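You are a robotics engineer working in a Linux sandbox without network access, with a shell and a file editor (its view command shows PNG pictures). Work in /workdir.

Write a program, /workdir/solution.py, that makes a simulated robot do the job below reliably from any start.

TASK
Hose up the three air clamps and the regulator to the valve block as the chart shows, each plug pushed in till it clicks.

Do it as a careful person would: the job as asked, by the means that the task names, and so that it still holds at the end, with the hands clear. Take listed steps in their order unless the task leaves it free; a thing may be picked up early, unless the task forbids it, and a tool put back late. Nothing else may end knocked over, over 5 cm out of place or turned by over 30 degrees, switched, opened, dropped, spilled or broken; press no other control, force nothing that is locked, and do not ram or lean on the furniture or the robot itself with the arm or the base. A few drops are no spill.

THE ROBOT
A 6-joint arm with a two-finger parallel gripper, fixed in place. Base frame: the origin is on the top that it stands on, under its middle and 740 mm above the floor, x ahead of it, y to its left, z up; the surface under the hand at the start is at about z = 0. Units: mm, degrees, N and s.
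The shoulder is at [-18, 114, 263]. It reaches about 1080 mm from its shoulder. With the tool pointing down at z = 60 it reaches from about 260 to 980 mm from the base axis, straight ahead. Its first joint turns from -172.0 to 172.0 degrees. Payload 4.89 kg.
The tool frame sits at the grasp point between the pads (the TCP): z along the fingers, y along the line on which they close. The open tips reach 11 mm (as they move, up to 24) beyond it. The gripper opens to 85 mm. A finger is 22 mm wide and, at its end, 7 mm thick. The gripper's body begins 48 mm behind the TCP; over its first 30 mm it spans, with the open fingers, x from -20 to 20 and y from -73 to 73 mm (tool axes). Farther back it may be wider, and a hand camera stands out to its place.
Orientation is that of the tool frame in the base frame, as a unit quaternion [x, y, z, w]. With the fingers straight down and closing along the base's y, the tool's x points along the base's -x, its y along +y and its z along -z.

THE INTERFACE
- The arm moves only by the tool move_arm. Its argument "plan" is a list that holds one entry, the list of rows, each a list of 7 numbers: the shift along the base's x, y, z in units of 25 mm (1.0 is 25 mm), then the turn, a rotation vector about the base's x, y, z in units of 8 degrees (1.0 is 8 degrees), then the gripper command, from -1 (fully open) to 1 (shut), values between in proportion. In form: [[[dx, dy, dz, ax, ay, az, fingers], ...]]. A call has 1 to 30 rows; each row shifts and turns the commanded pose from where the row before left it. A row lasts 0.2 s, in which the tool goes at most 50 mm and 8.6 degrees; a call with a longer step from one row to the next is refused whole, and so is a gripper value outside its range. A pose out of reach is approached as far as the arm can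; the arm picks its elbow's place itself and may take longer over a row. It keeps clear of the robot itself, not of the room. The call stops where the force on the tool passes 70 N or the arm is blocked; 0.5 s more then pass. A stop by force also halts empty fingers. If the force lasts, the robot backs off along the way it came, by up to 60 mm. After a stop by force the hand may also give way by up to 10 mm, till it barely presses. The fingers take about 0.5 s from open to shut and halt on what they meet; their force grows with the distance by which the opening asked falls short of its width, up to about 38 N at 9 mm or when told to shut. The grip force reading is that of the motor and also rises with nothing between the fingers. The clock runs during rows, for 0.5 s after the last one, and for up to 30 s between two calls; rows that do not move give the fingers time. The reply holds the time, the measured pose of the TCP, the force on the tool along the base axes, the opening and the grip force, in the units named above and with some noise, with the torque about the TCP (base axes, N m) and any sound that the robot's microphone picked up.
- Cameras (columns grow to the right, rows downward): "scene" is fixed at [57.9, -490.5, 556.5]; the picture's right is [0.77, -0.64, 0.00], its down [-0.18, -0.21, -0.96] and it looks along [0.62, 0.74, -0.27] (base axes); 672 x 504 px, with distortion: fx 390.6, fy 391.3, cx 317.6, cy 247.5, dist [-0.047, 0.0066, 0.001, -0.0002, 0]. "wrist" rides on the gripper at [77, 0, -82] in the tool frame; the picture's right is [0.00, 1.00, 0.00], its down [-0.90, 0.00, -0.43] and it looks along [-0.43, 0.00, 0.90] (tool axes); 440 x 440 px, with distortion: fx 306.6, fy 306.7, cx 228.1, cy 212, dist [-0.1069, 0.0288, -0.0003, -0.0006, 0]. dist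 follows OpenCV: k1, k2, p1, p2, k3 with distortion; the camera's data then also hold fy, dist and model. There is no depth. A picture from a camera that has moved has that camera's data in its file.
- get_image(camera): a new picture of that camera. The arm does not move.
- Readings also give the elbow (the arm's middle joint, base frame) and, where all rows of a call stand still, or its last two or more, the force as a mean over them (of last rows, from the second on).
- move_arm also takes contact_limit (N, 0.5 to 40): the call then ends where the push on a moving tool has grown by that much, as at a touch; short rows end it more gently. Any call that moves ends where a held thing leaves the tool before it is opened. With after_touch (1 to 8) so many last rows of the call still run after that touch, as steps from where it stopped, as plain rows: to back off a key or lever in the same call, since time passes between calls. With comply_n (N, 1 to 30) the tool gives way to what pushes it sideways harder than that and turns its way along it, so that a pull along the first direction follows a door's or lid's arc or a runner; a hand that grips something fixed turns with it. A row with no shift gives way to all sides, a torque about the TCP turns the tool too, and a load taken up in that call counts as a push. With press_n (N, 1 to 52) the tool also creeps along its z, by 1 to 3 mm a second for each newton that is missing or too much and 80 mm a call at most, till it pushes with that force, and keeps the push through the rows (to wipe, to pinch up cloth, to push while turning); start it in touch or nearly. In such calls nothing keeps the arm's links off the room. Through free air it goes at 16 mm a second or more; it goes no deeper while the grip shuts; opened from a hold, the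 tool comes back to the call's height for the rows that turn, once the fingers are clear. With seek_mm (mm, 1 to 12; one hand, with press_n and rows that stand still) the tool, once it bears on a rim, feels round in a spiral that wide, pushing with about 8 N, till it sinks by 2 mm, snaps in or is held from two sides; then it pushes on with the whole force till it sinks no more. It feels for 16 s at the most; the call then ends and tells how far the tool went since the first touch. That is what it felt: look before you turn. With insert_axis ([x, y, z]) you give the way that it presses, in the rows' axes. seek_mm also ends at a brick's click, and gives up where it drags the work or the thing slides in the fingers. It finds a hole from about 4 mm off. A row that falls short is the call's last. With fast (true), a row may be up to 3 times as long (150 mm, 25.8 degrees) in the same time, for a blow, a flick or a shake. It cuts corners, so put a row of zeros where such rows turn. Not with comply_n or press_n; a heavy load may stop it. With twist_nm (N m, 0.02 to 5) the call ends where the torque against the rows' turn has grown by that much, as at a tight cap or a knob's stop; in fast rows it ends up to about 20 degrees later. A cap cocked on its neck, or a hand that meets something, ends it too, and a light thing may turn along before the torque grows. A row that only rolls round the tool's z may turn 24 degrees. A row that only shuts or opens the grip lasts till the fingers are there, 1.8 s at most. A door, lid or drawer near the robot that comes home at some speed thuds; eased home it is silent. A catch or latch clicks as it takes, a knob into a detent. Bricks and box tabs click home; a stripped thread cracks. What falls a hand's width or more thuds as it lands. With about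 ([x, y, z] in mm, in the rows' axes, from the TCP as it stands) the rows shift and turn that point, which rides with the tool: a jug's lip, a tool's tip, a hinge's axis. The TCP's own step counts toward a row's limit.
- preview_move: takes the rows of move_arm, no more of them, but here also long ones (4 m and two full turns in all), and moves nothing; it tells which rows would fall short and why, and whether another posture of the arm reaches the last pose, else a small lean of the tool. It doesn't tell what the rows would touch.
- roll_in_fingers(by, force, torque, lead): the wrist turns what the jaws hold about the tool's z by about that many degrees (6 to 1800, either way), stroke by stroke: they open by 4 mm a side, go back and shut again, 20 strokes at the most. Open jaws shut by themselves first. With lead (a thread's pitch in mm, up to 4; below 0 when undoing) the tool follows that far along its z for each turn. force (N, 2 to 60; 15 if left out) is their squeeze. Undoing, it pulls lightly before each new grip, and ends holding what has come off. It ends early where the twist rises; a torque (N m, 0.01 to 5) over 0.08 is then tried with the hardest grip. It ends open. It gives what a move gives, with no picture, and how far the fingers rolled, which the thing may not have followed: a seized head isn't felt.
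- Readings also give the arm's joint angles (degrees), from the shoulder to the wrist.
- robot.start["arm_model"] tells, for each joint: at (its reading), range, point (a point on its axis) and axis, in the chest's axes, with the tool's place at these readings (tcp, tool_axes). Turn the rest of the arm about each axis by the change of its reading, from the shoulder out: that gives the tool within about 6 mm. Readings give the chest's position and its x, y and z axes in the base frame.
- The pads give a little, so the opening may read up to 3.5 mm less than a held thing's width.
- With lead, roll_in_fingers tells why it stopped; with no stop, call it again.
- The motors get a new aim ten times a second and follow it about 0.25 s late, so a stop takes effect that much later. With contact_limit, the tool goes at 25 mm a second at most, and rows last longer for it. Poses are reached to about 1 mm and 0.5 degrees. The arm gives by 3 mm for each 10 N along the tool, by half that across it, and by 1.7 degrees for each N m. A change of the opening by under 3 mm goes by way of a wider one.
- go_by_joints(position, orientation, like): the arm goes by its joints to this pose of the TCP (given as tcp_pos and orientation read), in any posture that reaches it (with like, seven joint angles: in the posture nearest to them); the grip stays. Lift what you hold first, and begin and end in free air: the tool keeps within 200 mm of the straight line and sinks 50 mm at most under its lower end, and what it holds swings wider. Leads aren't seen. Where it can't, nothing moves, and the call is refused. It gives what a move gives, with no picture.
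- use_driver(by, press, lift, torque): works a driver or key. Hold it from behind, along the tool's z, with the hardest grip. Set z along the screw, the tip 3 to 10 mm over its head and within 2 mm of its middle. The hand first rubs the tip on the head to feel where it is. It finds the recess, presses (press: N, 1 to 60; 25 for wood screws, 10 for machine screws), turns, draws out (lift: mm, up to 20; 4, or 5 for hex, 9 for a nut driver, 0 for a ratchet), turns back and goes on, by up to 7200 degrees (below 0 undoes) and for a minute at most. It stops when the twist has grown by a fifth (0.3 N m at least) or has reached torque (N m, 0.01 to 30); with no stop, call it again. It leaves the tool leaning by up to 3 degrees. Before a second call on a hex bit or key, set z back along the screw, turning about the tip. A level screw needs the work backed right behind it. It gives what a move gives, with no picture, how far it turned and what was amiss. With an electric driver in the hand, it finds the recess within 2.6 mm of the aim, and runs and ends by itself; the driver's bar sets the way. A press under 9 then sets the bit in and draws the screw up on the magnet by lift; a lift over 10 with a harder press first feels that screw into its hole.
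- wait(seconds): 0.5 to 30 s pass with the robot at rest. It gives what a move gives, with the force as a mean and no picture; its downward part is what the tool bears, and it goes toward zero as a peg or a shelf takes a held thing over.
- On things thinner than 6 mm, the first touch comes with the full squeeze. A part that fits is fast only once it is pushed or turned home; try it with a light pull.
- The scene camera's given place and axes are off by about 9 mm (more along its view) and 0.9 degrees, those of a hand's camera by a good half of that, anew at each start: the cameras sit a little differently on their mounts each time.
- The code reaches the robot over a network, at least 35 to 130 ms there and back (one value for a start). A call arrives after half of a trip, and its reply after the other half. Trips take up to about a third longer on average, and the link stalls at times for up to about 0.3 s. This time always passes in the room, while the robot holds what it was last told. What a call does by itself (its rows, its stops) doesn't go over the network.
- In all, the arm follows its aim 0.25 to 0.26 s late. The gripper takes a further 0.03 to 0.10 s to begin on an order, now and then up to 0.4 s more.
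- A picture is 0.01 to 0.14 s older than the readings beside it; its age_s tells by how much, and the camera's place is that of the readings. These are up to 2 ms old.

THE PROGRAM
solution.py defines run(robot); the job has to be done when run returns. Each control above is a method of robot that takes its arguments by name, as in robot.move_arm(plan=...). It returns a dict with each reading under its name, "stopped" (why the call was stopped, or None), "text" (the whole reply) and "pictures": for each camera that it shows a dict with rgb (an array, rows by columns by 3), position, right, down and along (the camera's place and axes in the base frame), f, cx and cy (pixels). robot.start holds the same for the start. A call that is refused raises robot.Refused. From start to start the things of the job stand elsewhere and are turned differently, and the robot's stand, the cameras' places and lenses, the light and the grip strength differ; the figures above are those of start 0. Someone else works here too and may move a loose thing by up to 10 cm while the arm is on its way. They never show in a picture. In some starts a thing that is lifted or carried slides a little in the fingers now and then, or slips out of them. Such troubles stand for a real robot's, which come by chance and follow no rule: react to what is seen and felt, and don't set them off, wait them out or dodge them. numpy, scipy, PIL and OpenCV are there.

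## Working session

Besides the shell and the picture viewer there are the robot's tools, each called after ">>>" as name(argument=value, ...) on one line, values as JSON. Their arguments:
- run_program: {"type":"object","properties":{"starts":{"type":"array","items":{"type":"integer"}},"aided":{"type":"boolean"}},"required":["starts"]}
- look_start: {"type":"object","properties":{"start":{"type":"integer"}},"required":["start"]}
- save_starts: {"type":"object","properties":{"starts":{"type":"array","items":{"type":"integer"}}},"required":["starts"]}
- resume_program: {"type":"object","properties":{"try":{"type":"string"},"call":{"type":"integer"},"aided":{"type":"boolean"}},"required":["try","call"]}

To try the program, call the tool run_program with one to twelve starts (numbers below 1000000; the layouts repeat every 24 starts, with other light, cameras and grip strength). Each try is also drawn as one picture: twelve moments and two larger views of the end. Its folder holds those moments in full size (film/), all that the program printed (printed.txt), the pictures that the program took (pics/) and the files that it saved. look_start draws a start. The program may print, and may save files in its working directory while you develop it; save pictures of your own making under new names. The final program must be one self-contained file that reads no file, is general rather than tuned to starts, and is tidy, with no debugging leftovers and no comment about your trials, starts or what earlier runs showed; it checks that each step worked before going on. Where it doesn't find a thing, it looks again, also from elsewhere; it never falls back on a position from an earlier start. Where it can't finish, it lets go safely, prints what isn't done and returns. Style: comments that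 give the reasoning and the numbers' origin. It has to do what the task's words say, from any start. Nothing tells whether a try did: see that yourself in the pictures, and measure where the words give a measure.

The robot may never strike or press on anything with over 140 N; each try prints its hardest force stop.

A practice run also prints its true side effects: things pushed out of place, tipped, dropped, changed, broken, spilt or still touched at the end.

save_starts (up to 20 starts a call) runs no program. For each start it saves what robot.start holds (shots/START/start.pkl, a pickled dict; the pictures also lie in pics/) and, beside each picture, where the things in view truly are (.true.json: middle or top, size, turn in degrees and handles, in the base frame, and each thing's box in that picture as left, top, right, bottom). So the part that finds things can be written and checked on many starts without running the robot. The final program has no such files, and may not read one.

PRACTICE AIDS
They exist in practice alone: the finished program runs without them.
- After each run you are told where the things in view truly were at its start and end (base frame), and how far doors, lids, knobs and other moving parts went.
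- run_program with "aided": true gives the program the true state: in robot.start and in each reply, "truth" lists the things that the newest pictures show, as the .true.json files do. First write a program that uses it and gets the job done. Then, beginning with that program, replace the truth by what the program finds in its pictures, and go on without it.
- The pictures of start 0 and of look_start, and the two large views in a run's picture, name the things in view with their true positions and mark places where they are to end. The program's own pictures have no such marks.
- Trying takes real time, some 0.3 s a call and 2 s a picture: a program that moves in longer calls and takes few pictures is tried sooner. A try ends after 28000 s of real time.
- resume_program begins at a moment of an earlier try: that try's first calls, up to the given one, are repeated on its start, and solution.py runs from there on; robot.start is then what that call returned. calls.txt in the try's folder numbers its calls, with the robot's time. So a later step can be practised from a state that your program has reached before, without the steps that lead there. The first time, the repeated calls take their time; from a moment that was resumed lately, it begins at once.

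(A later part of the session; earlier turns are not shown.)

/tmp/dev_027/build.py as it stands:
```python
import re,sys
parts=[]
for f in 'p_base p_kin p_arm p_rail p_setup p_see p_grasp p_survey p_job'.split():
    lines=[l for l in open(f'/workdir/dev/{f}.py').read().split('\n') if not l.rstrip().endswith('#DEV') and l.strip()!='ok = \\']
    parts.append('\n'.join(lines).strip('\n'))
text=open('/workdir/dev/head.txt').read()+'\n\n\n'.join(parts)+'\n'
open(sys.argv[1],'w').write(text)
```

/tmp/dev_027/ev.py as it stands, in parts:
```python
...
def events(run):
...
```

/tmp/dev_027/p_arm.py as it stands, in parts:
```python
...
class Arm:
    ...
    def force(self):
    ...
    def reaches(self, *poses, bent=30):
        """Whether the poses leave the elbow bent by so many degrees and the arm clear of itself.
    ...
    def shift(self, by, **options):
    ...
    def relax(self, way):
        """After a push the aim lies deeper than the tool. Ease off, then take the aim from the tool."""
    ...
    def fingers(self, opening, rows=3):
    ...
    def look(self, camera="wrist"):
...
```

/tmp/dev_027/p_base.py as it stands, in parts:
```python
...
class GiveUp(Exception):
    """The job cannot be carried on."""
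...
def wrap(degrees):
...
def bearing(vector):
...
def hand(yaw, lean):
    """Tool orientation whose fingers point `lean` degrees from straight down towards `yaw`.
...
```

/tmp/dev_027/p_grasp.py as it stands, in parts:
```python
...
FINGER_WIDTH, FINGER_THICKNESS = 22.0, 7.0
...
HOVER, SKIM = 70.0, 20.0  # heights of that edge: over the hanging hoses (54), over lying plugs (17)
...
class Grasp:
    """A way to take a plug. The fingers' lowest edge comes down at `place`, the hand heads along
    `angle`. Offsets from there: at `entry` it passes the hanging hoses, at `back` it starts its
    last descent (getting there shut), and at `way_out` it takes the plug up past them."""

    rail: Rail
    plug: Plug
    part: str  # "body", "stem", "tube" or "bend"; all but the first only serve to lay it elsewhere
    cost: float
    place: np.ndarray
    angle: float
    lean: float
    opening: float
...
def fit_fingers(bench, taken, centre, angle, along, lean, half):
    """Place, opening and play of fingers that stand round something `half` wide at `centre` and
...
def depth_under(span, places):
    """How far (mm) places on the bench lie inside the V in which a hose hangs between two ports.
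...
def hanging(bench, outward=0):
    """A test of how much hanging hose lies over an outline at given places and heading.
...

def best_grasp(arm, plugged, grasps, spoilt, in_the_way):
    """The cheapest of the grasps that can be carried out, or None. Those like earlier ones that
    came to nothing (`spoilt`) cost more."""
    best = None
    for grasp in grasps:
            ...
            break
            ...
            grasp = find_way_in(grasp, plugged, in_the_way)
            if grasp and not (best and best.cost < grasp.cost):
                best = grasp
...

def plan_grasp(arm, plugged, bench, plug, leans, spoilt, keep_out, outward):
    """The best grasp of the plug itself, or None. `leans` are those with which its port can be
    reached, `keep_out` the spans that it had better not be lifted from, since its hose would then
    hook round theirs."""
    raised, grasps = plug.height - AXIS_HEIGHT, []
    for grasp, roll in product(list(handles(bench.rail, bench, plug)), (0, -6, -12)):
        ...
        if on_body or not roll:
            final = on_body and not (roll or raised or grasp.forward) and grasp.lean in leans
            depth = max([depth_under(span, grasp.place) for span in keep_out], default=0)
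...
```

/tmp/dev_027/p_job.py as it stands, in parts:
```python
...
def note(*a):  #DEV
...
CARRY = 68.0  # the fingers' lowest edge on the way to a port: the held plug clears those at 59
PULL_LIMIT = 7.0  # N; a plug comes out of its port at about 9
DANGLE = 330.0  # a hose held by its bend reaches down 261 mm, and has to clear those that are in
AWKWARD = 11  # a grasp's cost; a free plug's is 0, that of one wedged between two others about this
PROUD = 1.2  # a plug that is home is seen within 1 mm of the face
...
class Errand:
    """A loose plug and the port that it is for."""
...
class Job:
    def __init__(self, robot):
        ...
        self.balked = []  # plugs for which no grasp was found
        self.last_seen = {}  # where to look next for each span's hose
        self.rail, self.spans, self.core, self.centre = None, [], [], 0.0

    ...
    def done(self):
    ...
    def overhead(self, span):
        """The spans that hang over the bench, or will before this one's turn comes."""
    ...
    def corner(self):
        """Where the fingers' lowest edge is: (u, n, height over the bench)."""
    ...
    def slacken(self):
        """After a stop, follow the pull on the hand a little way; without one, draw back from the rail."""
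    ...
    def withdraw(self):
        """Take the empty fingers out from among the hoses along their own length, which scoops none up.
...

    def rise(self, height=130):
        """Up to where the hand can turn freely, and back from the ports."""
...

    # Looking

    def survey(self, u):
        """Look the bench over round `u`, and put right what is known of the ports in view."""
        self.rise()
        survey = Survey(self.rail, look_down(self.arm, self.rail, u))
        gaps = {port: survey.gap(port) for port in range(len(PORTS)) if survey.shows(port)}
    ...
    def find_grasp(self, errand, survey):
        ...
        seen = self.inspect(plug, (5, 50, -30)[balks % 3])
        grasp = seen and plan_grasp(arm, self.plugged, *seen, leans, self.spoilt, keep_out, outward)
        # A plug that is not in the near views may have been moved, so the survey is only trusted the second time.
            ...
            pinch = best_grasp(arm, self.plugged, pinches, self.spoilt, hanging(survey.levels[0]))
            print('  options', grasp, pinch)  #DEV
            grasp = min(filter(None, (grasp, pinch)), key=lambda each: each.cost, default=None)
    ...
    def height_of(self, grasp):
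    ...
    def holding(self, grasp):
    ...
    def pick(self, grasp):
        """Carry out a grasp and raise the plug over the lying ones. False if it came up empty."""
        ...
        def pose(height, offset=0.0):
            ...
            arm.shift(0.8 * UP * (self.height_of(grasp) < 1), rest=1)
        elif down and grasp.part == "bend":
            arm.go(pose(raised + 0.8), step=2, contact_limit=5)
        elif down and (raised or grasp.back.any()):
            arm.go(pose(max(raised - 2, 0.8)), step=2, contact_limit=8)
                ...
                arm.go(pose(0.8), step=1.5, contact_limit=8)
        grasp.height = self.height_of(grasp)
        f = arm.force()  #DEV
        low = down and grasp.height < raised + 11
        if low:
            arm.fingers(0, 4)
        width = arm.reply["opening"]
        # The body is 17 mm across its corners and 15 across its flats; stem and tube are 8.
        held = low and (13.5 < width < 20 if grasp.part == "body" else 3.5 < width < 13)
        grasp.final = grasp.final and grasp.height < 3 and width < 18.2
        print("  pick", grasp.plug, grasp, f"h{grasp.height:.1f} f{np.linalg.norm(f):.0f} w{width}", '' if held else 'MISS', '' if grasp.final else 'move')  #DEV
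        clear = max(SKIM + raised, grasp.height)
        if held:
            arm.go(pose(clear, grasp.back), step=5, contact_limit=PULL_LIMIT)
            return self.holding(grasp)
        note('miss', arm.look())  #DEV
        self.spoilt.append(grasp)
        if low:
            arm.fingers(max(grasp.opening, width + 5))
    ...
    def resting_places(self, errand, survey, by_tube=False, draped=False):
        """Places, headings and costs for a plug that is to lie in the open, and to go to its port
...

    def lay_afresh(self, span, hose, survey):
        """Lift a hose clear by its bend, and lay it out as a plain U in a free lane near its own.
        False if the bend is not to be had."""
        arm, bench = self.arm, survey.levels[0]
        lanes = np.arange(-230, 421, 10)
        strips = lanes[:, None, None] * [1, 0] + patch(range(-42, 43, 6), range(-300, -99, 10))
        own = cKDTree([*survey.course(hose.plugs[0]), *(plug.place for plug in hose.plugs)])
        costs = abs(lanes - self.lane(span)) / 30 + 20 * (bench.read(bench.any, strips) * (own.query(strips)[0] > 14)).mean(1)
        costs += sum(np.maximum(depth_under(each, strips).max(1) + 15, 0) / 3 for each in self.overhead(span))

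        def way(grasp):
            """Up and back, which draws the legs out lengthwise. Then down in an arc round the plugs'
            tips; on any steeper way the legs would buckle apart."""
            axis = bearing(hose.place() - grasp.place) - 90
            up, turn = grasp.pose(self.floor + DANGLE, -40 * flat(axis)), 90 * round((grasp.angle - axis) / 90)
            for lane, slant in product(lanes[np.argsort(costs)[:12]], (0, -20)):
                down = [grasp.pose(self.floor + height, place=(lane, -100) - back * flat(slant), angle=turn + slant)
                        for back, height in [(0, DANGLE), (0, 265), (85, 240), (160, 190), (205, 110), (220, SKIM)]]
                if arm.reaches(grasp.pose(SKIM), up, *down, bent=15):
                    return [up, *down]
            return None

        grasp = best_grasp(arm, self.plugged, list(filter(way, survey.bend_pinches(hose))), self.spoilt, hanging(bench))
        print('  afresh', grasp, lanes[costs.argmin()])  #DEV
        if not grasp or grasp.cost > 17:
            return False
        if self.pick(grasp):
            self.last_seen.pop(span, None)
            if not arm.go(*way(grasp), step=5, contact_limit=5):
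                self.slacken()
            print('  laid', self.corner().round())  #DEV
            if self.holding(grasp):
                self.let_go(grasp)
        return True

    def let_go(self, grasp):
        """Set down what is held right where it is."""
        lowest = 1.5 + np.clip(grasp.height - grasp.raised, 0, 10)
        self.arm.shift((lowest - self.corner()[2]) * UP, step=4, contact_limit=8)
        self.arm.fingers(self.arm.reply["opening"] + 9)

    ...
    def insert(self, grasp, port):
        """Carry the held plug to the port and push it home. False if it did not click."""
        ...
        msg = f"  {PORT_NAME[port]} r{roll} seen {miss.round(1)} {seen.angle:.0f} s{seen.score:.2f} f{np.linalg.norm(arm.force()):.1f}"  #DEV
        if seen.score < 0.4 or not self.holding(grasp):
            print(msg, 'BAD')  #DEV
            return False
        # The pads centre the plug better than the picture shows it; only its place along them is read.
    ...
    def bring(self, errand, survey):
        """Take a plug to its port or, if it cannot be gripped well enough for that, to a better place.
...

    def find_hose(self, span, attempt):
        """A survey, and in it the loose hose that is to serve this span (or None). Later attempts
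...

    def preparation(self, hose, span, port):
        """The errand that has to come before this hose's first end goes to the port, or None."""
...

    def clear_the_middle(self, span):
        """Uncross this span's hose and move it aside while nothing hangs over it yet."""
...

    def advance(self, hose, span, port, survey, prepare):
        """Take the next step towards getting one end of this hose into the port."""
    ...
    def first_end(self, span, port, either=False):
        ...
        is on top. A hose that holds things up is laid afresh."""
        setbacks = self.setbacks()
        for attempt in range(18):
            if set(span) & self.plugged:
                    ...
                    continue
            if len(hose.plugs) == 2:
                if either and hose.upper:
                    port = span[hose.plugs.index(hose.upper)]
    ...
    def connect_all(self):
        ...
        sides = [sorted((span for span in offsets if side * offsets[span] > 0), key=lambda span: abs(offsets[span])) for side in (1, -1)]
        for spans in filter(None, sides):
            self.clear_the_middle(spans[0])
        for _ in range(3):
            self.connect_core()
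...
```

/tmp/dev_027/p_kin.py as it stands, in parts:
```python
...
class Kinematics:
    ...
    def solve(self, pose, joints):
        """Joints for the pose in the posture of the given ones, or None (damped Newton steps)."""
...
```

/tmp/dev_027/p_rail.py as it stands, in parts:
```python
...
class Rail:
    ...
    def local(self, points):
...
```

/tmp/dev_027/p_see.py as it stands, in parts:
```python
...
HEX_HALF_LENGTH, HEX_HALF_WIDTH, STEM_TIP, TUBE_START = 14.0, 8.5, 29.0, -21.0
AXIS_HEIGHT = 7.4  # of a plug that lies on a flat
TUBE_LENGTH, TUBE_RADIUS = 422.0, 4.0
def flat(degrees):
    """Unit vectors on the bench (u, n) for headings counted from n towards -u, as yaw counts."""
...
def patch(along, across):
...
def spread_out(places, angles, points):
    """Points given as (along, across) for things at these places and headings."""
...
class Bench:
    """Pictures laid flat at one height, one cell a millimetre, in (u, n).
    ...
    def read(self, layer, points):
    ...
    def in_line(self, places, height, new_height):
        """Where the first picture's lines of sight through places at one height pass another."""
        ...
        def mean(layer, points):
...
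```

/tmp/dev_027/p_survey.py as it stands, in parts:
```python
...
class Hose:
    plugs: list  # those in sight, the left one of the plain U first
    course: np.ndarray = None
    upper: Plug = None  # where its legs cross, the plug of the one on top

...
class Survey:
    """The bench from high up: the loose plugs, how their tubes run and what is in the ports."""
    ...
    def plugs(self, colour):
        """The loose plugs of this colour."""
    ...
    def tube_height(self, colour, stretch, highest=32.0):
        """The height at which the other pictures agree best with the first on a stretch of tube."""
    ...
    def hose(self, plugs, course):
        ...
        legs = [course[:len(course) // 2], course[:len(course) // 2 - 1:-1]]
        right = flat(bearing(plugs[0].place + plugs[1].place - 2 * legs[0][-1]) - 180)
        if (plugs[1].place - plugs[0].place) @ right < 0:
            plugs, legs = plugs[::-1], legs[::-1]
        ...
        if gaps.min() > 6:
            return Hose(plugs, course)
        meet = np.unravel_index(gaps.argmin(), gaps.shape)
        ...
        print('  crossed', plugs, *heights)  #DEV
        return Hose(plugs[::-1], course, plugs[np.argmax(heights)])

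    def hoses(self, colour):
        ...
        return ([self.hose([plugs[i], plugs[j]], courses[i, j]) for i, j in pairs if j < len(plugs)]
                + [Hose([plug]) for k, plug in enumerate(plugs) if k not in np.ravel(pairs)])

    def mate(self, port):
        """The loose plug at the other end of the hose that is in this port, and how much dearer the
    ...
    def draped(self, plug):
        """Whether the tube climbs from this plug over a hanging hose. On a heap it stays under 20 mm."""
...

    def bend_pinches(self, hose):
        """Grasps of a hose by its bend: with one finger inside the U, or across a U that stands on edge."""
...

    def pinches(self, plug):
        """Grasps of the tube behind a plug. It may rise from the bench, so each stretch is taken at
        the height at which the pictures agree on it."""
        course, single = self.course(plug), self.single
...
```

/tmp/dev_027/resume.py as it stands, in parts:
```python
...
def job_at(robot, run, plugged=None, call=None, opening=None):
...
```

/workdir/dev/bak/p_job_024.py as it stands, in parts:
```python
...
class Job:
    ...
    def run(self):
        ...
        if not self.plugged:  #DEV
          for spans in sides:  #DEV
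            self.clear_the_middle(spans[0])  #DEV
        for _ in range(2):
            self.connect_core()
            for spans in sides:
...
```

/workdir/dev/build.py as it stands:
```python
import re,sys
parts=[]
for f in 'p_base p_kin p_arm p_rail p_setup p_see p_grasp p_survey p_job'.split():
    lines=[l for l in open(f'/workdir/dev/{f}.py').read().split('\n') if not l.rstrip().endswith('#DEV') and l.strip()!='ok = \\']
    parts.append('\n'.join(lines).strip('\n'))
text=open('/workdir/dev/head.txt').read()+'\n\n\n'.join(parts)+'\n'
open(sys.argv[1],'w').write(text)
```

```bash
cd /workdir/dev; python3 - <<'E'
import re
s=open('p_job.py').read()
def sub(a,b,n=1):
    global s
    assert s.count(a)==n,(a,s.count(a)); s=s.replace(a,b)
def between(a,b,new):
    global s
    i=s.index(a); j=s.index(b,i); s=s[:i]+new+s[j:]
sub('''DANGLE = 330.0  # a hose held by its bend reaches down 261 mm, and has to clear those that are in
''','')
sub('''        self.last_seen = {}  # where to look next for each span's hose
''','''        self.refused = []  # ports to which a plug was brought that sat badly in the fingers
''')
between('    def rise(self','    # Looking','''    def rise(self):
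        """Up to where the hand can turn freely, and back from the ports. False if it is held fast.

        A hanging hose can catch on the step behind a pad, so the hand feels its way up till it is
        further from the ports than half a hose is long. Given slack, the hose springs off."""
        self.withdraw()
        arm = self.arm
        for limit in (5, 5, 5, PULL_LIMIT, 15, 30):
            _, n, z = self.corner()
            height = max(130, PORT_HEIGHT + np.sqrt(max(240 ** 2 - n ** 2, 0)) * bool(self.plugged))
            if z > height - 10 or arm.shift((height - z) * UP - np.clip(n + 45, 0, 15) * self.rail.n, step=5, contact_limit=limit):
                return True
            print('  hooked', self.corner().round(), arm.force().round()); note('stuck', arm.look())  #DEV
            arm.shift(40 * self.rail.n * (self.corner()[1] < -110) + (CARRY + 15 - self.corner()[2]) * UP, step=5, opening=60, contact_limit=PULL_LIMIT)
            place, turn = arm.aim
            arm.go(*[(place + turn.apply([0, aside, 0]), turn) for aside in (20, -20, 0)], step=5, contact_limit=PULL_LIMIT)
        return False

''')
sub('''        self.rise()
        survey = Survey(''','''        if not self.rise():
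            raise GiveUp("a hose is caught on the hand")
        survey = Survey(''')
between('        grasp = seen and plan_grasp(','            print(\'  options\'','''        grasp = seen and plan_grasp(arm, self.plugged, *seen, leans, self.spoilt, keep_out, outward, survey.draped(plug))
        # A plug that is not in the near views may have been moved, so the survey is only trusted the second time.
        if (seen or balks) and not (grasp and grasp.cost < AWKWARD):
            pinches = [replace(each, cost=each.cost + 5.5 - each.forward / 40) for each in survey.pinches(plug, keep_out)]
            pinch = best_grasp(arm, self.plugged, pinches, self.spoilt, hanging(survey.levels[0]))
''')
sub('''        elif down and grasp.part == "bend":
            arm.go(pose(raised + 0.8), step=2, contact_limit=5)
''','')
between('        grasp.height = self.height_of(grasp)\n','        print("  pick"','''        f = arm.force()  #DEV
        low = down and self.height_of(grasp) < raised + 11
        if low:
            arm.fingers(0, 4)
        if low and raised and grasp.final and self.holding(grasp):
            # A plug that hangs nose down is pressed level on the bench, in a grip that lets it turn.
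            print(f"  level h{self.height_of(grasp):.1f} w{arm.reply['opening']}", end='')  #DEV
            arm.fingers(arm.reply["opening"] - 1)
            arm.go(pose(-3), step=1.5, contact_limit=15)
            arm.relax(-UP)
            arm.fingers(0, 4)
        grasp.height, width = self.height_of(grasp), arm.reply["opening"]
        # The body is 17 mm across its corners and 15 across its flats; stem and tube are 8.
        held = low and (13.5 < width < 20 if grasp.part == "body" else 3.5 < width < 15)
        grasp.final = grasp.final and grasp.height < 3 and width < 18.2
''')
between('    def lay_afresh(','    def let_go(','''    def lay_afresh(self, span, hose, survey):
        """Pinch a leg of the hose and swing the whole U round its plugs, low enough to pass under the
        hanging hoses, till it lies square to the rail in a free lane. False if no leg is to be had."""
        arm, bench, course = self.arm, survey.levels[0], survey.course(hose.plugs[0])
        lanes = np.arange(-230, 421, 10)
        strips = lanes[:, None, None] * [1, 0] + patch(range(-36, 37, 6), range(-310, -99, 10))
        own = cKDTree([*course, *(plug.place for plug in hose.plugs)])
        costs = abs(lanes - self.lane(span)) / 30 + 20 * (bench.read(bench.any, strips) * (own.query(strips)[0] > 14)).mean(1)
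        costs += sum(np.maximum(depth_under(each, strips).max(1) + 15, 0) / 3 for each in self.overhead(span))
        pivot, shares = hose.place(), np.linspace(0, 1, 6)

        def way(grasp):
            lever = np.array([[(grasp.place - pivot) @ flat(hose.axis - side) for side in (0, 90)]])
            for lane, slant in product(lanes[np.argsort(costs)[:8]], (0, -20)):
                turns = shares * wrap(slant - hose.axis)
                places = spread_out(pivot + np.outer(shares, (lane, -105) - pivot), hose.axis + turns, lever)[:, 0]
                # The fingers themselves have to go round behind the hanging hoses.
                for place, each in product(places[1:], self.done()):
                    while depth_under(each, place) > -25:
                        place[1] -= 5
                poses = [grasp.pose(self.floor + SKIM + grasp.raised, place=place, angle=grasp.angle + turn) for place, turn in zip(places, turns)]
                if arm.reaches(*poses, bent=15):
                    return poses[1:]
            return None

        # The further from the plugs it is held, the better the U follows the hand.
        pinches = [replace(each, cost=each.cost + max(170 + each.forward, 0) / 15) for plug in hose.plugs for each in survey.pinches(plug, self.done())]
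        grasp = best_grasp(arm, self.plugged, pinches, self.spoilt, hanging(bench), way)
        print('  afresh', grasp, lanes[costs.argmin()])  #DEV
        if not grasp or grasp.cost > 20:
            return False
        poses = way(grasp)
        if self.pick(grasp):
            if not arm.go(*poses, step=5, contact_limit=5):
                self.slacken()
            print('  laid', self.corner().round())  #DEV
            self.let_go(grasp)
        return True

''')
sub('''        if seen.score < 0.4 or not self.holding(grasp):
            print(msg, 'BAD')  #DEV
''','''        # Held by its last 7 mm only, a plug swivels out of the pads when it is pushed.
        askew = (miss[1] > 7 or abs(seen.angle) > 8) and self.refused.count(port) < 2
        if askew or seen.score < 0.4 or not self.holding(grasp):
            print(msg, 'BAD')  #DEV
            self.refused.append(port)
''')
between('    def find_hose(','    def preparation(','''    def find_hose(self, span, attempt, known=None):
        """A survey, and in it the loose hose that is to serve this span (or None). Later attempts look
        from other sides and reach further afield, but keep to a hose that is `known` from an earlier one."""
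        aside = (0, -60, 60, 0, -160, 160, 0, -60, 60, 0, -350, 350)[attempt % 12]
        expected, within = (known.place()[0], 200) if known else (self.lane(span), 150 + 30 * attempt)
        survey = self.survey(np.clip((known.place() - 100 * flat(known.axis))[0] + aside / 3 if known else expected + aside, -260, 480))
        hoses = [(abs(hose.place()[0] - expected) + 60 * (2 - len(hose.plugs)), hose) for hose in survey.hoses(PORT_COLOUR[span[0]])]
        off, hose = min(hoses, key=lambda each: each[0], default=(np.inf, None))
        print('  hose', hose, len(hoses))  #DEV
        return survey, hose if off < within else None

''')
between('    def clear_the_middle(','    def advance(','''    def slant(self, hose, span):
        """By how many degrees the hose is turned with its bend towards the middle."""
        return hose.axis * np.sign(self.centre - self.lane(span))

    def clear_the_middle(self, span, innermost):
        """While nothing hangs over it yet, turn this span's hose out of the middle. The innermost one
        on either side is also uncrossed and moved aside."""
        inner, known = self.inner(span), None
        for attempt in range(4):
            survey, hose = self.find_hose(span, attempt, known)
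            if hose and len(hose.plugs) == 2:
                known = hose
                # It would ride up on the hoses that it lies across, as those are plugged in.
                if self.slant(hose, span) > 45 and attempt < 2 and self.lay_afresh(span, hose, survey):
                    continue
                plug = hose.plugs[span.index(inner)]
                errand = self.preparation(hose, span, inner)
                if not errand and (hose.upper or any(depth_under(each, plug.place) > 15 for each in self.core)):
                    errand = Errand(plug, span, inner, hose, False)
                    # This move is only a help, and none if it heaps the plug on others.
                    if self.resting_places(errand, survey)[2].min() > 7:
                        return
                if not (innermost and errand and self.bring(errand, survey)):
                    return
            elif attempt:
                return

    def misplaced(self, hose, span):
        """Whether the hose is far from its lane, or slants in under or onto the hanging hoses.
        A plug carried over those would then wind its hose round them."""
        if hose.course is None or not self.done():
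            return False
        depth = max(depth_under(each, hose.course).max() for each in self.done())
        return depth > 0 and abs(hose.axis) > 40 or abs(hose.place()[0] - self.lane(span)) > 180

''')
between('        setbacks = self.setbacks()\n        for attempt in range(18)','            if len(hose.plugs) == 2:\n                if either','''        setbacks, known, swings = self.setbacks(), None, 0
        for attempt in range(18):
            if set(span) & self.plugged:
                break
            survey, hose = self.find_hose(span, attempt, known)
            if not hose or set(span) & self.plugged:
                continue
            known = hose if len(hose.plugs) == 2 else known
            if attempt in (6, 12) or self.setbacks() > setbacks + 3 or self.misplaced(hose, span) and swings < 3:
                setbacks, swings = self.setbacks(), swings + 1
                if self.lay_afresh(span, hose, survey):
                    continue
''')
sub('''        for spans in filter(None, sides):
            self.clear_the_middle(spans[0])
''','''        for spans in sides:
            for span in spans[::-1]:
                self.clear_the_middle(span, innermost=span == spans[0])
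''')
open('p_job.py','w').write(s)

s=open('p_grasp.py').read()
sub('''    part: str  # "body", "stem", "tube" or "bend"; all but the first only serve to lay it elsewhere''','''    part: str  # "body", "stem" or "tube"; the last two only serve to lay it elsewhere''')
sub('''def best_grasp(arm, plugged, grasps, spoilt, in_the_way):
    """The cheapest of the grasps that can be carried out, or None.''','''def best_grasp(arm, plugged, grasps, spoilt, in_the_way, serves=lambda grasp: True):
    """The cheapest of the grasps that serve and can be carried out, or None.''')
sub('''            if grasp and not (best and best.cost < grasp.cost):''','''            if grasp and not (best and best.cost < grasp.cost) and serves(grasp):''')
sub('''keep_out, outward):''','''keep_out, outward, draped):''')
sub('''    hook round theirs."""
    raised, grasps = plug.height - AXIS_HEIGHT, []''','''    hook round theirs. If its tube is `draped` over other hoses, only its nose is on the bench."""
    raised, grasps = max(plug.height - AXIS_HEIGHT, 7 * draped), []''')
sub('''not (roll or raised or grasp.forward) and grasp.lean in leans''','''not (roll or grasp.forward) and raised <= 14 and grasp.lean in leans''')
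open('p_grasp.py','w').write(s)

s=open('p_survey.py').read()
sub('''    course: np.ndarray = None
''','''    axis: float  # the heading from its bend to its plugs
    course: np.ndarray = None
''')
sub('''        right = flat(bearing(plugs[0].place + plugs[1].place - 2 * legs[0][-1]) - 180)
''','''        axis = wrap(bearing(plugs[0].place + plugs[1].place - 2 * legs[0][-1]) - 90)
        right = flat(axis - 90)
''')
sub('return Hose(plugs, course)','return Hose(plugs, axis, course)')
sub('Hose(plugs[::-1], course,','Hose(plugs[::-1], axis, course,')
sub('Hose([plug]) for','Hose([plug], plug.angle) for')
i=s.index('    def bend_pinches'); s=s[:i]+'''    def pinches(self, plug, keep_out):
        """Grasps of the tube behind a plug, dearer inside the spans to `keep_out` of. It may rise from
        the bench, so each stretch is taken at the height at which the pictures agree on it."""
        course, single = self.course(plug), self.single
        levels = [Bench(self.rail, self.views, height) for height in (6, 16, 26)]
        for k in range(4, 40, 2):
            angle = bearing(course[k - 4] - course[k + 1]) - 90
            trials = spread_out(course[k], angle, patch([0], np.arange(-4, 4.1, 0.5)))
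            fills = single.read(single.tint[plug.colour], spread_out(trials, np.full(len(trials), angle), patch(range(-4, 21, 4), (-3, 0, 3)))).mean(1)
            height = self.tube_height(plug.colour, course[k - 4:k + 2], 60.0)
            # Only a stretch that is in plain sight will do, and one below the hoses that are in.
            if fills.max() < 0.65 or height > 34:
                continue
            spot = single.in_line(trials[fills.argmax()], AXIS_HEIGHT, height)
            level = min(levels, key=lambda each: abs(each.height - height))
            for lean in (10, 35):
                fit = fit_fingers(level, level.lying, spot, angle, 0, lean, TUBE_RADIUS + 2.5)
                if fit:
                    cost = height / 8 + (6.5 - fit[2]) / 3 + max([0] + [depth_under(span, spot) / 3 for span in keep_out])
                    yield Grasp(self.rail, plug, "tube", cost, fit[0], angle, lean, fit[1], TUBE_START - 5 * k, raised=max(height - 12, 0))
'''
open('p_survey.py','w').write(s)
E
cat resume.py; cat t_af.py
```

```text
"""Dev only: build a Job in the middle of an earlier try."""
import pickle, glob, types
from p_job import *
import p_job
class Counting:
    def __init__(self, robot, n=0):
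        self._r, self.n = robot, n
        self.start, self.Refused = dict(robot.start), robot.Refused
    def __getattr__(self, name):
        f = getattr(self._r, name)
        def call(**k):
            self.n += 1; p_job.LOG['calls'] = self.n
            return f(**k)
        return call
def job_at(robot, run, plugged=None, call=None, opening=None):
    l = pickle.load(open(glob.glob(f'/workdir/runs/{run}*/log.pkl')[0], 'rb'))
    base = l.get('start') or pickle.load(open(sorted(glob.glob('/workdir/shots/*/start.pkl'))[0], 'rb'))
    for k in ('arm_model', 'chest position'): robot.start[k] = base[k]
    job = Job.__new__(Job)
    job.arm = Arm(robot); job.arm.mount = l['mount']; job.rail = l['rail']
    if opening is not None: job.arm.grip = 1 - 2 * opening / 85
    job.spans = [(0,3),(1,6),(2,7),(4,10),(5,11),(8,12),(9,13)]
    job.floor = 1.0; job.spoilt = []; job.balked = []; job.last_seen = {}
    if call is not None:
        st = [s for s in l['states'] if s[0] <= call][-1]; plugged = st[1]; job.floor = st[2]
    job.plugged = set(plugged); job.clicked = set(plugged); job.core = [(4,10),(5,11)]; job.centre = PORT_U[[4,10,5,11]].mean()
    p_job.LOG.update(rail=job.rail, mount=job.arm.mount, start=dict(base, pictures=None))
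    return job
from ev import *
import types, resume, time
for run,i,span in [('024_start132',15,(8,12)),('024_start132',22,(8,12)),('024_start132',55,(9,13)),('024_start132',72,(1,6)),('024_start137',48,(2,7)),('024_start137',34,(9,13)),('024_start137',76,(0,3)),('024_start137',6,(4,10))]:
    l=events(run); robot=types.SimpleNamespace(start=dict(l['start']))
    job=resume.job_at(robot,run,plugged=l['ev'][i][2])
    sv=Survey(job.rail,l['ev'][i][1])
    sv.tethers=[port for span in job.spans for port in span if set(span) & job.plugged == {port}]
    hose=min(sv.hoses(PORT_COLOUR[span[0]]),key=lambda h:abs(h.place()[0]-job.lane(span)))
    job.pick=lambda g:print('   pick',g.place.round(),round(g.angle),g.lean)
    t=time.time(); print(run,i,hose,job.misplaced(hose,span),[round(g.cost,1) for g in sv.bend_pinches(hose)]); job.lay_afresh(span,hose,sv); print('   t',round(time.time()-t,1))
```

```bash
cd /workdir/dev; sed -i 's/job.last_seen = {}/job.refused = []/' resume.py; cat > t_af.py <<'E'
from ev import *
import types, resume, time
for run,i,span in [('027_start185',0,(9,13)),('027_start185',29,(9,13)),('027_start185',38,(9,13)),('027_start190',27,(9,13)),('027_start180',15,(8,12)),('027_start180',17,(8,12)),('027_start182',None,(8,12)),('027_start179',None,(9,13)),('025_start151',None,(9,13)),('027_start176',None,(1,6)),('027_start168',None,(2,7)),('027_start191',None,(0,3))]:
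    l=events(run); robot=types.SimpleNamespace(start=dict(l['start']))
    if i is None:
        before={(8,12):4,(9,13):6,(2,7):8,(1,6):10,(0,3):12}[span]
        i=next(k for k in range(len(l['ev'])) if l['ev'][k][0]=='top' and len(l['ev'][k][2])>=before)
    job=resume.job_at(robot,run,plugged=l['ev'][i][2])
    sv=Survey(job.rail,l['ev'][i][1])
    sv.tethers=[port for span in job.spans for port in span if set(span) & job.plugged == {port}]
    hose=min(sv.hoses(PORT_COLOUR[span[0]]),key=lambda h:abs(h.place()[0]-job.lane(span)))
    job.pick=lambda g:print('   pick',g.place.round(),round(g.angle),g.lean)
    t=time.time(); print(run,i,hose,round(hose.axis),job.misplaced(hose,span),[len(list(sv.pinches(p,[]))) for p in hose.plugs]); job.lay_afresh(span,hose,sv); print('   t',round(time.time()-t,1))
for run,i,port in [('027_start190',47,9),('027_start180',47,4),('027_start180',51,4),('027_start180',55,4),('027_start180',100,4),('027_start180',43,4)]:
    l=events(run); sv=Survey(l['rail'],l['ev'][i][1]); sv.tethers=[port]; p=sv.mate(port)[0]
    print(run,i,p,sv.draped(p),sv.tube_height(p.colour, sv.course(p)[4:14], 60.0))
E
python3 t_af.py 2>&1 | grep -v "crossed\|mate"
```

```text
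027_start185 0 [y(462,-108,-64|0.93), y(439,-82,-37|0.96)]X1 -51 False [0, 5]
  afresh [tube a-165 l10 y-9 r0.0 o26 z1 e[ 0. 11.] x[0. 0.] c7.8] 420
   pick [ 335. -210.] -46 10
   t 5.6
027_start185 29 [y(474,-144,-118|0.83), y(478,-122,-99|0.79)]X0 -101 True [2, 1]
  afresh None 420
   t 5.0
027_start185 38 [y(430,-219,-129|0.89), y(418,-232,-120|0.90)] -126 True [21, 22]
  afresh None 420
   t 11.7
027_start190 27 [y(403,-119,-75|0.97), y(415,-156,-74|0.96)] -72 True [17, 17]
  afresh [tube a-154 l10 y-0 r0.0 o26 z1 e[-1.  4.] x[0. 0.] c8.5] 420
   pick [ 254. -162.] -75 10
   t 4.1
027_start180 15 [b(296,-71,-46|0.99), b(318,-91,-52|0.93)] -48 True [26, 0]
  afresh [tube a-195 l35 y-5 r0.0 o26 e[ 2. -3.] x[0. 0.] c6.2] 340
   pick [ 150. -201.] -52 35
   t 4.9
027_start180 17 [b(338,-43,-59|0.91), b(366,-90,-64|0.96)] -59 True [32, 12]
  afresh [tube a-75 l10 y3 r0.0 o26 e[0. 0.] c11.3] 340
   pick [ 300. -125.] -61 10
   t 4.1
027_start182 15 [b(300,-72,-62|0.97), b(322,-106,-62|0.96)] -62 True [26, 6]
  afresh [tube a-211 l10 y42 r0.0 o26 e[-12.  -9.] x[0. 0.] c6.6] 340
   pick [ 117. -178.] -20 10
   t 5.6
027_start179 22 [y(456,-93,-67|0.89), y(466,-110,-61|0.87)] -64 True [29, 22]
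  afresh [tube a-205 l10 y8 r0.0 o26 e[-4.  7.] x[0. 0.] c7.9] 420
   pick [ 271. -182.] -58 10
   t 5.1
025_start151 22 [y(434,-174,-104|0.84), y(436,-192,-90|0.86)] -94 True [18, 15]
  afresh [tube a-105 l10 y0 r0.0 o26 e[0. 0.] c8.7] 420
   pick [ 331. -191.] -90 10
   t 4.3
027_start176 46 [b(-48,-129,73|0.91), b(-46,-110,85|0.88)] 77 True [12, 20]
  afresh [tube a-127 l35 y-0 r0.0 o26 e[-11.   4.] x[0. 0.] c9.4] -90
   pick [  73. -166.] 73 35
   t 5.5
027_start168 45 [y(62,-143,72|0.98), y(79,-102,72|0.87)] 69 True [11, 16]
  afresh [tube a-177 l10 y-6 r0.0 o24 e[0. 0.] c5.5] 20
   pick [ 227. -206.] 66 10
   t 6.3
027_start191 47 [r(-172,-210,80|0.97), r(-170,-175,86|0.96)] 82 True [36, 22]
  afresh [tube a-165 l10 y-1 r0.0 o26 e[0. 0.] c5.7] -190
   pick [  -9. -238.] 79 10
   t 4.1
027_start190 47 y(399,-98,-72|0.71) True 43.0
027_start180 47 b(287,-65,-43|0.89) True 30.0
027_start180 51 b(263,-49,-38|0.90) True 32.0
027_start180 55 b(245,-40,-25,z19|0.88) True 34.0
027_start180 100 b(240,-200,-75|0.90) False 12.0
027_start180 43 b(72,-26,24|0.82) True 25.0
```

```bash
cd /workdir/dev; cat > t_r3.py <<'E'
from ev import *
import types, resume, time
for run in ('027_start185','027_start190','027_start180'):
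    l=events(run); robot=types.SimpleNamespace(start=dict(l['start'])); job=resume.job_at(robot,run,plugged=set()); arm=job.arm
    print(run, job.rail.yaw, job.rail.local(np.zeros(3)).round(), arm.kinematics.range.tolist())
    for place in [(330,-160),(400,-120),(420,-250),(380,-270),(460,-140),(-150,-200)]:
        out=[]
        for ang in range(-180,180,30):
            g=Grasp(job.rail,None,'tube',0,np.array(place,float),ang,10,26)
            j=arm.kinematics.solve(g.pose(20),np.array(arm.reply['joint angles'],float)[arm.kinematics.real])
            out.append(f"{ang}:"+('--' if j is None else f"{j[2]:.0f}/{j[5]:.0f}{'' if arm.reaches(g.pose(20),bent=15) else '!'}"))
        print(place,*out)
E
python3 t_r3.py
```

```text
027_start185 89.99420902154736 [-441.   60.    0.] [[-170.0, 170.0], [-95.0, 112.0], [2.0, 164.0], [-66.0, 273.0], [-170.0, 170.0], [-175.0, 175.0]]
(330, -160) -180:81/-115 -150:84/-146 -120:-- -90:-- -60:84/120 -30:80/90 0:76/60 30:72/31 60:70/2 90:70/-26 120:73/-55 150:77/-85
(400, -120) -180:66/-110 -150:70/-141 -120:73/-172! -90:-- -60:71/126 -30:67/95 0:62/65 30:57/35 60:54/7 90:54/-21 120:57/-50 150:62/-80
(420, -250) -180:51/-118 -150:56/-149 -120:-- -90:-- -60:54/118 -30:49/87 0:42/57 30:35/28 60:31/-0 90:33/-29 120:38/-58 150:45/-88
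(380, -270) -180:61/-121 -150:64/-152 -120:-- -90:-- -60:63/115 -30:58/85 0:52/55 30:47/26 60:44/-3 90:45/-31 120:50/-60 150:55/-90
(460, -140) -180:48/-110 -150:53/-141 -120:56/-172! -90:-- -60:54/126 -30:48/95 0:41/65 30:34/36 60:29/7 90:29/-21 120:34/-50 150:41/-80
(-150, -200) -180:153/-159! -150:-- -120:-- -90:-- -60:150/73 -30:146/44 0:144/17 30:143/-10 60:143/-37 90:145/-65 120:147/-95 150:150/-126!
027_start190 90.00340128829721 [-442.   60.    1.] [[-170.0, 170.0], [-95.0, 112.0], [2.0, 164.0], [-66.0, 273.0], [-170.0, 170.0], [-175.0, 175.0]]
(330, -160) -180:80/-115 -150:84/-146 -120:-- -90:85/151 -60:84/120 -30:80/90 0:76/60 30:72/31 60:70/2 90:70/-26 120:72/-55 150:76/-85
(400, -120) -180:66/-110 -150:70/-141 -120:73/-172! -90:73/157 -60:71/126 -30:67/95 0:62/65 30:57/35 60:54/7 90:54/-21 120:57/-50 150:61/-80
(420, -250) -180:51/-118 -150:55/-149 -120:-- -90:57/149 -60:54/118 -30:48/87 0:41/57 30:35/28 60:31/-0 90:32/-29 120:38/-58 150:44/-88
(380, -270) -180:60/-121 -150:64/-152 -120:-- -90:65/146 -60:62/115 -30:57/85 0:52/55 30:47/26 60:44/-3 90:45/-31 120:49/-60 150:55/-90
(460, -140) -180:47/-110 -150:53/-141 -120:56/-172! -90:56/157 -60:53/126 -30:48/95 0:41/65 30:34/36 60:28/7 90:28/-21 120:33/-50 150:40/-80
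(-150, -200) -180:153/-159! -150:-- -120:-- -90:152/103! -60:149/73 -30:146/44 0:144/17 30:143/-10 60:143/-37 90:145/-65 120:147/-95 150:150/-126!
027_start180 180.01065455844858 [-392.  161.    2.] [[-170.0, 170.0], [-95.0, 112.0], [2.0, 164.0], [-66.0, 273.0], [-170.0, 170.0], [-175.0, 175.0]]
(330, -160) -180:-- -150:-- -120:-- -90:81/149 -60:78/118 -30:75/87 0:70/57 30:66/28 60:64/0 90:64/-28 120:67/-57 150:72/-87
(400, -120) -180:-- -150:-- -120:-- -90:68/154 -60:66/123 -30:61/93 0:56/62 30:51/33 60:47/5 90:48/-24 120:51/-53 150:56/-82
(420, -250) -180:-- -150:-- -120:-- -90:49/147 -60:45/116 -30:39/85 0:30/56 30:20/26 60:13/-2! 90:16/-31 120:26/-60 150:35/-90
(380, -270) -180:-- -150:-- -120:-- -90:58/144 -60:55/113 -30:49/83 0:42/53 30:36/24 60:33/-4 90:35/-33 120:40/-62 150:47/-92
(460, -140) -180:-- -150:-- -120:-- -90:50/155 -60:46/124 -30:40/93 0:32/63 30:22/34 60:13/5! 90:14/-23! 120:23/-52 150:32/-82
(-150, -200) -180:-- -150:148/167! -120:148/135 -90:146/103 -60:143/73 -30:140/44 0:138/17 30:137/-10 60:137/-38 90:139/-66 120:142/-96 150:145/-128
```

```bash
cd /workdir/dev; python3 - <<'E'
s=open('p_job.py').read()
def sub(a,b,n=1):
    global s
    assert s.count(a)==n,(a,s.count(a)); s=s.replace(a,b)
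sub('''product(lanes[np.argsort(costs)[:8]], (0, -20)):
                turns = shares * wrap(slant - hose.axis)
''','''product(lanes[np.argsort(costs)[:8]], (0, -20, -40)):
                turns = shares * wrap(slant - hose.axis)
''')
sub('''                if arm.reaches(*poses, bent=15):
                    return poses[1:]''','''                if abs(wrap(grasp.angle) + turns[-1]) < 150 and arm.reaches(*poses, bent=15):
                    return poses[1:]''')
sub('''        pinches = [replace(each, cost=each.cost + max(170 + each.forward, 0) / 15) for plug in hose.plugs for each in survey.pinches(plug, self.done())]
''','''        pinches = [replace(each, cost=each.cost + max(170 + each.forward, 0) / 15) for plug in hose.plugs for each in survey.pinches(plug)
                   if all(depth_under(done, each.place) < -12 for done in self.done())]
        # The wrist does not turn to every heading, but the fingers are the same either way round.
        pinches += [replace(each, cost=each.cost + 4, place=each.place + FINGER_WIDTH * flat(each.angle), angle=each.angle + 180) for each in pinches if each.lean < 20]
''')
sub('''            pinches = [replace(each, cost=each.cost + 5.5 - each.forward / 40) for each in survey.pinches(plug, keep_out)]
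''','''            pinches = [replace(each, cost=each.cost + 5.5 - each.forward / 40 + max([0] + [depth_under(span, each.place) / 3 for span in keep_out]))
                       for each in survey.pinches(plug)]
''')
open('p_job.py','w').write(s)
s=open('p_survey.py').read()
sub('''    def pinches(self, plug, keep_out):
        """Grasps of the tube behind a plug, dearer inside the spans to `keep_out` of. It may rise from
        the bench, so each stretch is taken at the height at which the pictures agree on it."""''','''    def pinches(self, plug):
        """Grasps of the tube behind a plug. It may rise from the bench, so each stretch is taken at
        the height at which the pictures agree on it."""''')
sub(''' + max([0] + [depth_under(span, spot) / 3 for span in keep_out])''','')
open('p_survey.py','w').write(s)
E
sed -i 's/sv.pinches(p,\[\])/sv.pinches(p)/' t_af.py; python3 t_af.py 2>&1 | grep -v "crossed\|mate\|   t " | head -36; cat t_smoke.py | head -30; cat /workdir/solution.py | head -3; cat current.txt
```

```text
027_start185 0 [y(462,-108,-64|0.93), y(439,-82,-37|0.96)]X1 -51 False [0, 5]
  afresh [tube a-165 l10 y-9 r0.0 o26 z1 e[ 0. 11.] x[0. 0.] c7.8] 420
   pick [ 335. -210.] -46 10
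027_start185 29 [y(474,-144,-118|0.83), y(478,-122,-99|0.79)]X0 -101 True [2, 1]
  afresh [tube a-73 l10 y188 r0.0 o26 z21 e[0. 0.] c17.4] 420
   pick [ 407. -115.] 70 10
027_start185 38 [y(430,-219,-129|0.89), y(418,-232,-120|0.90)] -126 True [21, 22]
  afresh [tube a-85 l10 y180 r0.0 o26 z6 e[0. 0.] c14.8] 420
   pick [ 344. -190.] 60 10
027_start190 27 [y(403,-119,-75|0.97), y(415,-156,-74|0.96)] -72 True [17, 17]
  afresh [tube a-189 l10 y1 r0.0 o22 z15 e[0. 0.] c8.5] 420
   pick [ 236. -214.] -72 10
027_start180 15 [b(296,-71,-46|0.99), b(318,-91,-52|0.93)] -48 True [26, 0]
  afresh [tube a-205 l10 y4 r0.0 o26 e[ 9. -2.] x[0. 0.] c6.6] 340
   pick [ 144. -209.] -42 10
027_start180 17 [b(338,-43,-59|0.91), b(366,-90,-64|0.96)] -59 True [32, 12]
  afresh [tube a-75 l10 y3 r0.0 o26 e[0. 0.] c11.3] 340
   pick [ 300. -125.] -61 10
027_start182 15 [b(300,-72,-62|0.97), b(322,-106,-62|0.96)] -62 True [26, 6]
  afresh [tube a-211 l35 y42 r0.0 o26 e[-10.  -5.] x[0. 0.] c6.4] 340
   pick [ 117. -178.] -20 35
027_start179 22 [y(456,-93,-67|0.89), y(466,-110,-61|0.87)] -64 True [29, 22]
  afresh [tube a-136 l35 y3 r0.0 o26 e[ 4. -7.] x[0. 0.] c8.0] 420
   pick [ 333. -152.] -64 35
025_start151 22 [y(434,-174,-104|0.84), y(436,-192,-90|0.86)] -94 True [18, 15]
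  afresh [tube a-105 l10 y0 r0.0 o26 e[0. 0.] c8.7] 420
   pick [ 331. -191.] -90 10
027_start176 46 [b(-48,-129,73|0.91), b(-46,-110,85|0.88)] 77 True [12, 20]
  afresh None -90
027_start168 45 [y(62,-143,72|0.98), y(79,-102,72|0.87)] 69 True [11, 16]
  afresh [tube a-177 l10 y-6 r0.0 o24 e[0. 0.] c5.5] 20
   pick [ 227. -206.] 66 10
027_start191 47 [r(-172,-210,80|0.97), r(-170,-175,86|0.96)] 82 True [36, 22]
  afresh [tube a-165 l10 y-1 r0.0 o26 e[0. 0.] c5.7] -190
   pick [  -9. -238.] 79 10
027_start190 47 y(399,-98,-72|0.71) True 43.0
from ev import *
import types, resume, time
for s,i,span,port in [(96,0,(8,12),8),(96,2,(8,12),8),(108,0,(8,12),8),(108,8,(5,11),5),(108,21,(8,12),8),(99,1,(2,7),7)]:
    l=events(f'021_start{s}'); robot=types.SimpleNamespace(start=dict(l['start']))
    job=resume.job_at(robot,f'021_start{s}',plugged=l['ev'][i][2])
    sv=Survey(job.rail,l['ev'][i][1]); rank=sorted(job.spans,key=lambda e:PORT_U[list(e)].mean()).index(span); lane=np.linspace(-187,421,7)[rank]
    sv.tethers=[port for span in job.spans for port in span if set(span) & job.plugged == {port}]
    hose=min(sv.hoses(PORT_COLOUR[port]),key=lambda h:abs(h.place()[0]-lane)); e=job.preparation(hose,span,port)
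    print(s,i,hose,e and (e.plug,e.port))
    if e:
        for t in (False,True):
            p,a,c=job.resting_places(e,sv,t); k=c.argmin(); print('   ->',p[k].round(),a[k].round(),c[k].round(1))
        h=l['ev'][i+1]
        if h[0]=='hover':
            job.inspect=lambda plug,b:(Bench(job.rail,h[1],h[3].height),h[3]); print('   ',job.find_grasp(e,sv))
import sys, io, traceback, contextlib, importlib; sys.path.insert(0,'/workdir/dev')
import p_job, resume
def run(robot):
p_job
```

```bash
cd /workdir/dev; sed -i 's|max(170 + each.forward, 0) / 15|abs(160 + each.forward) / 15|' p_job.py; python3 -m pyflakes p_job.py 2>/dev/null | grep -v "may be undefined\|unable to detect"; python3 build.py /tmp/b.py && python3 -m pyflakes /tmp/b.py; python3 -c "import sys; sys.path.insert(0,'/tmp'); import b"
```

```text
python3.13: No module named pyflakes
```

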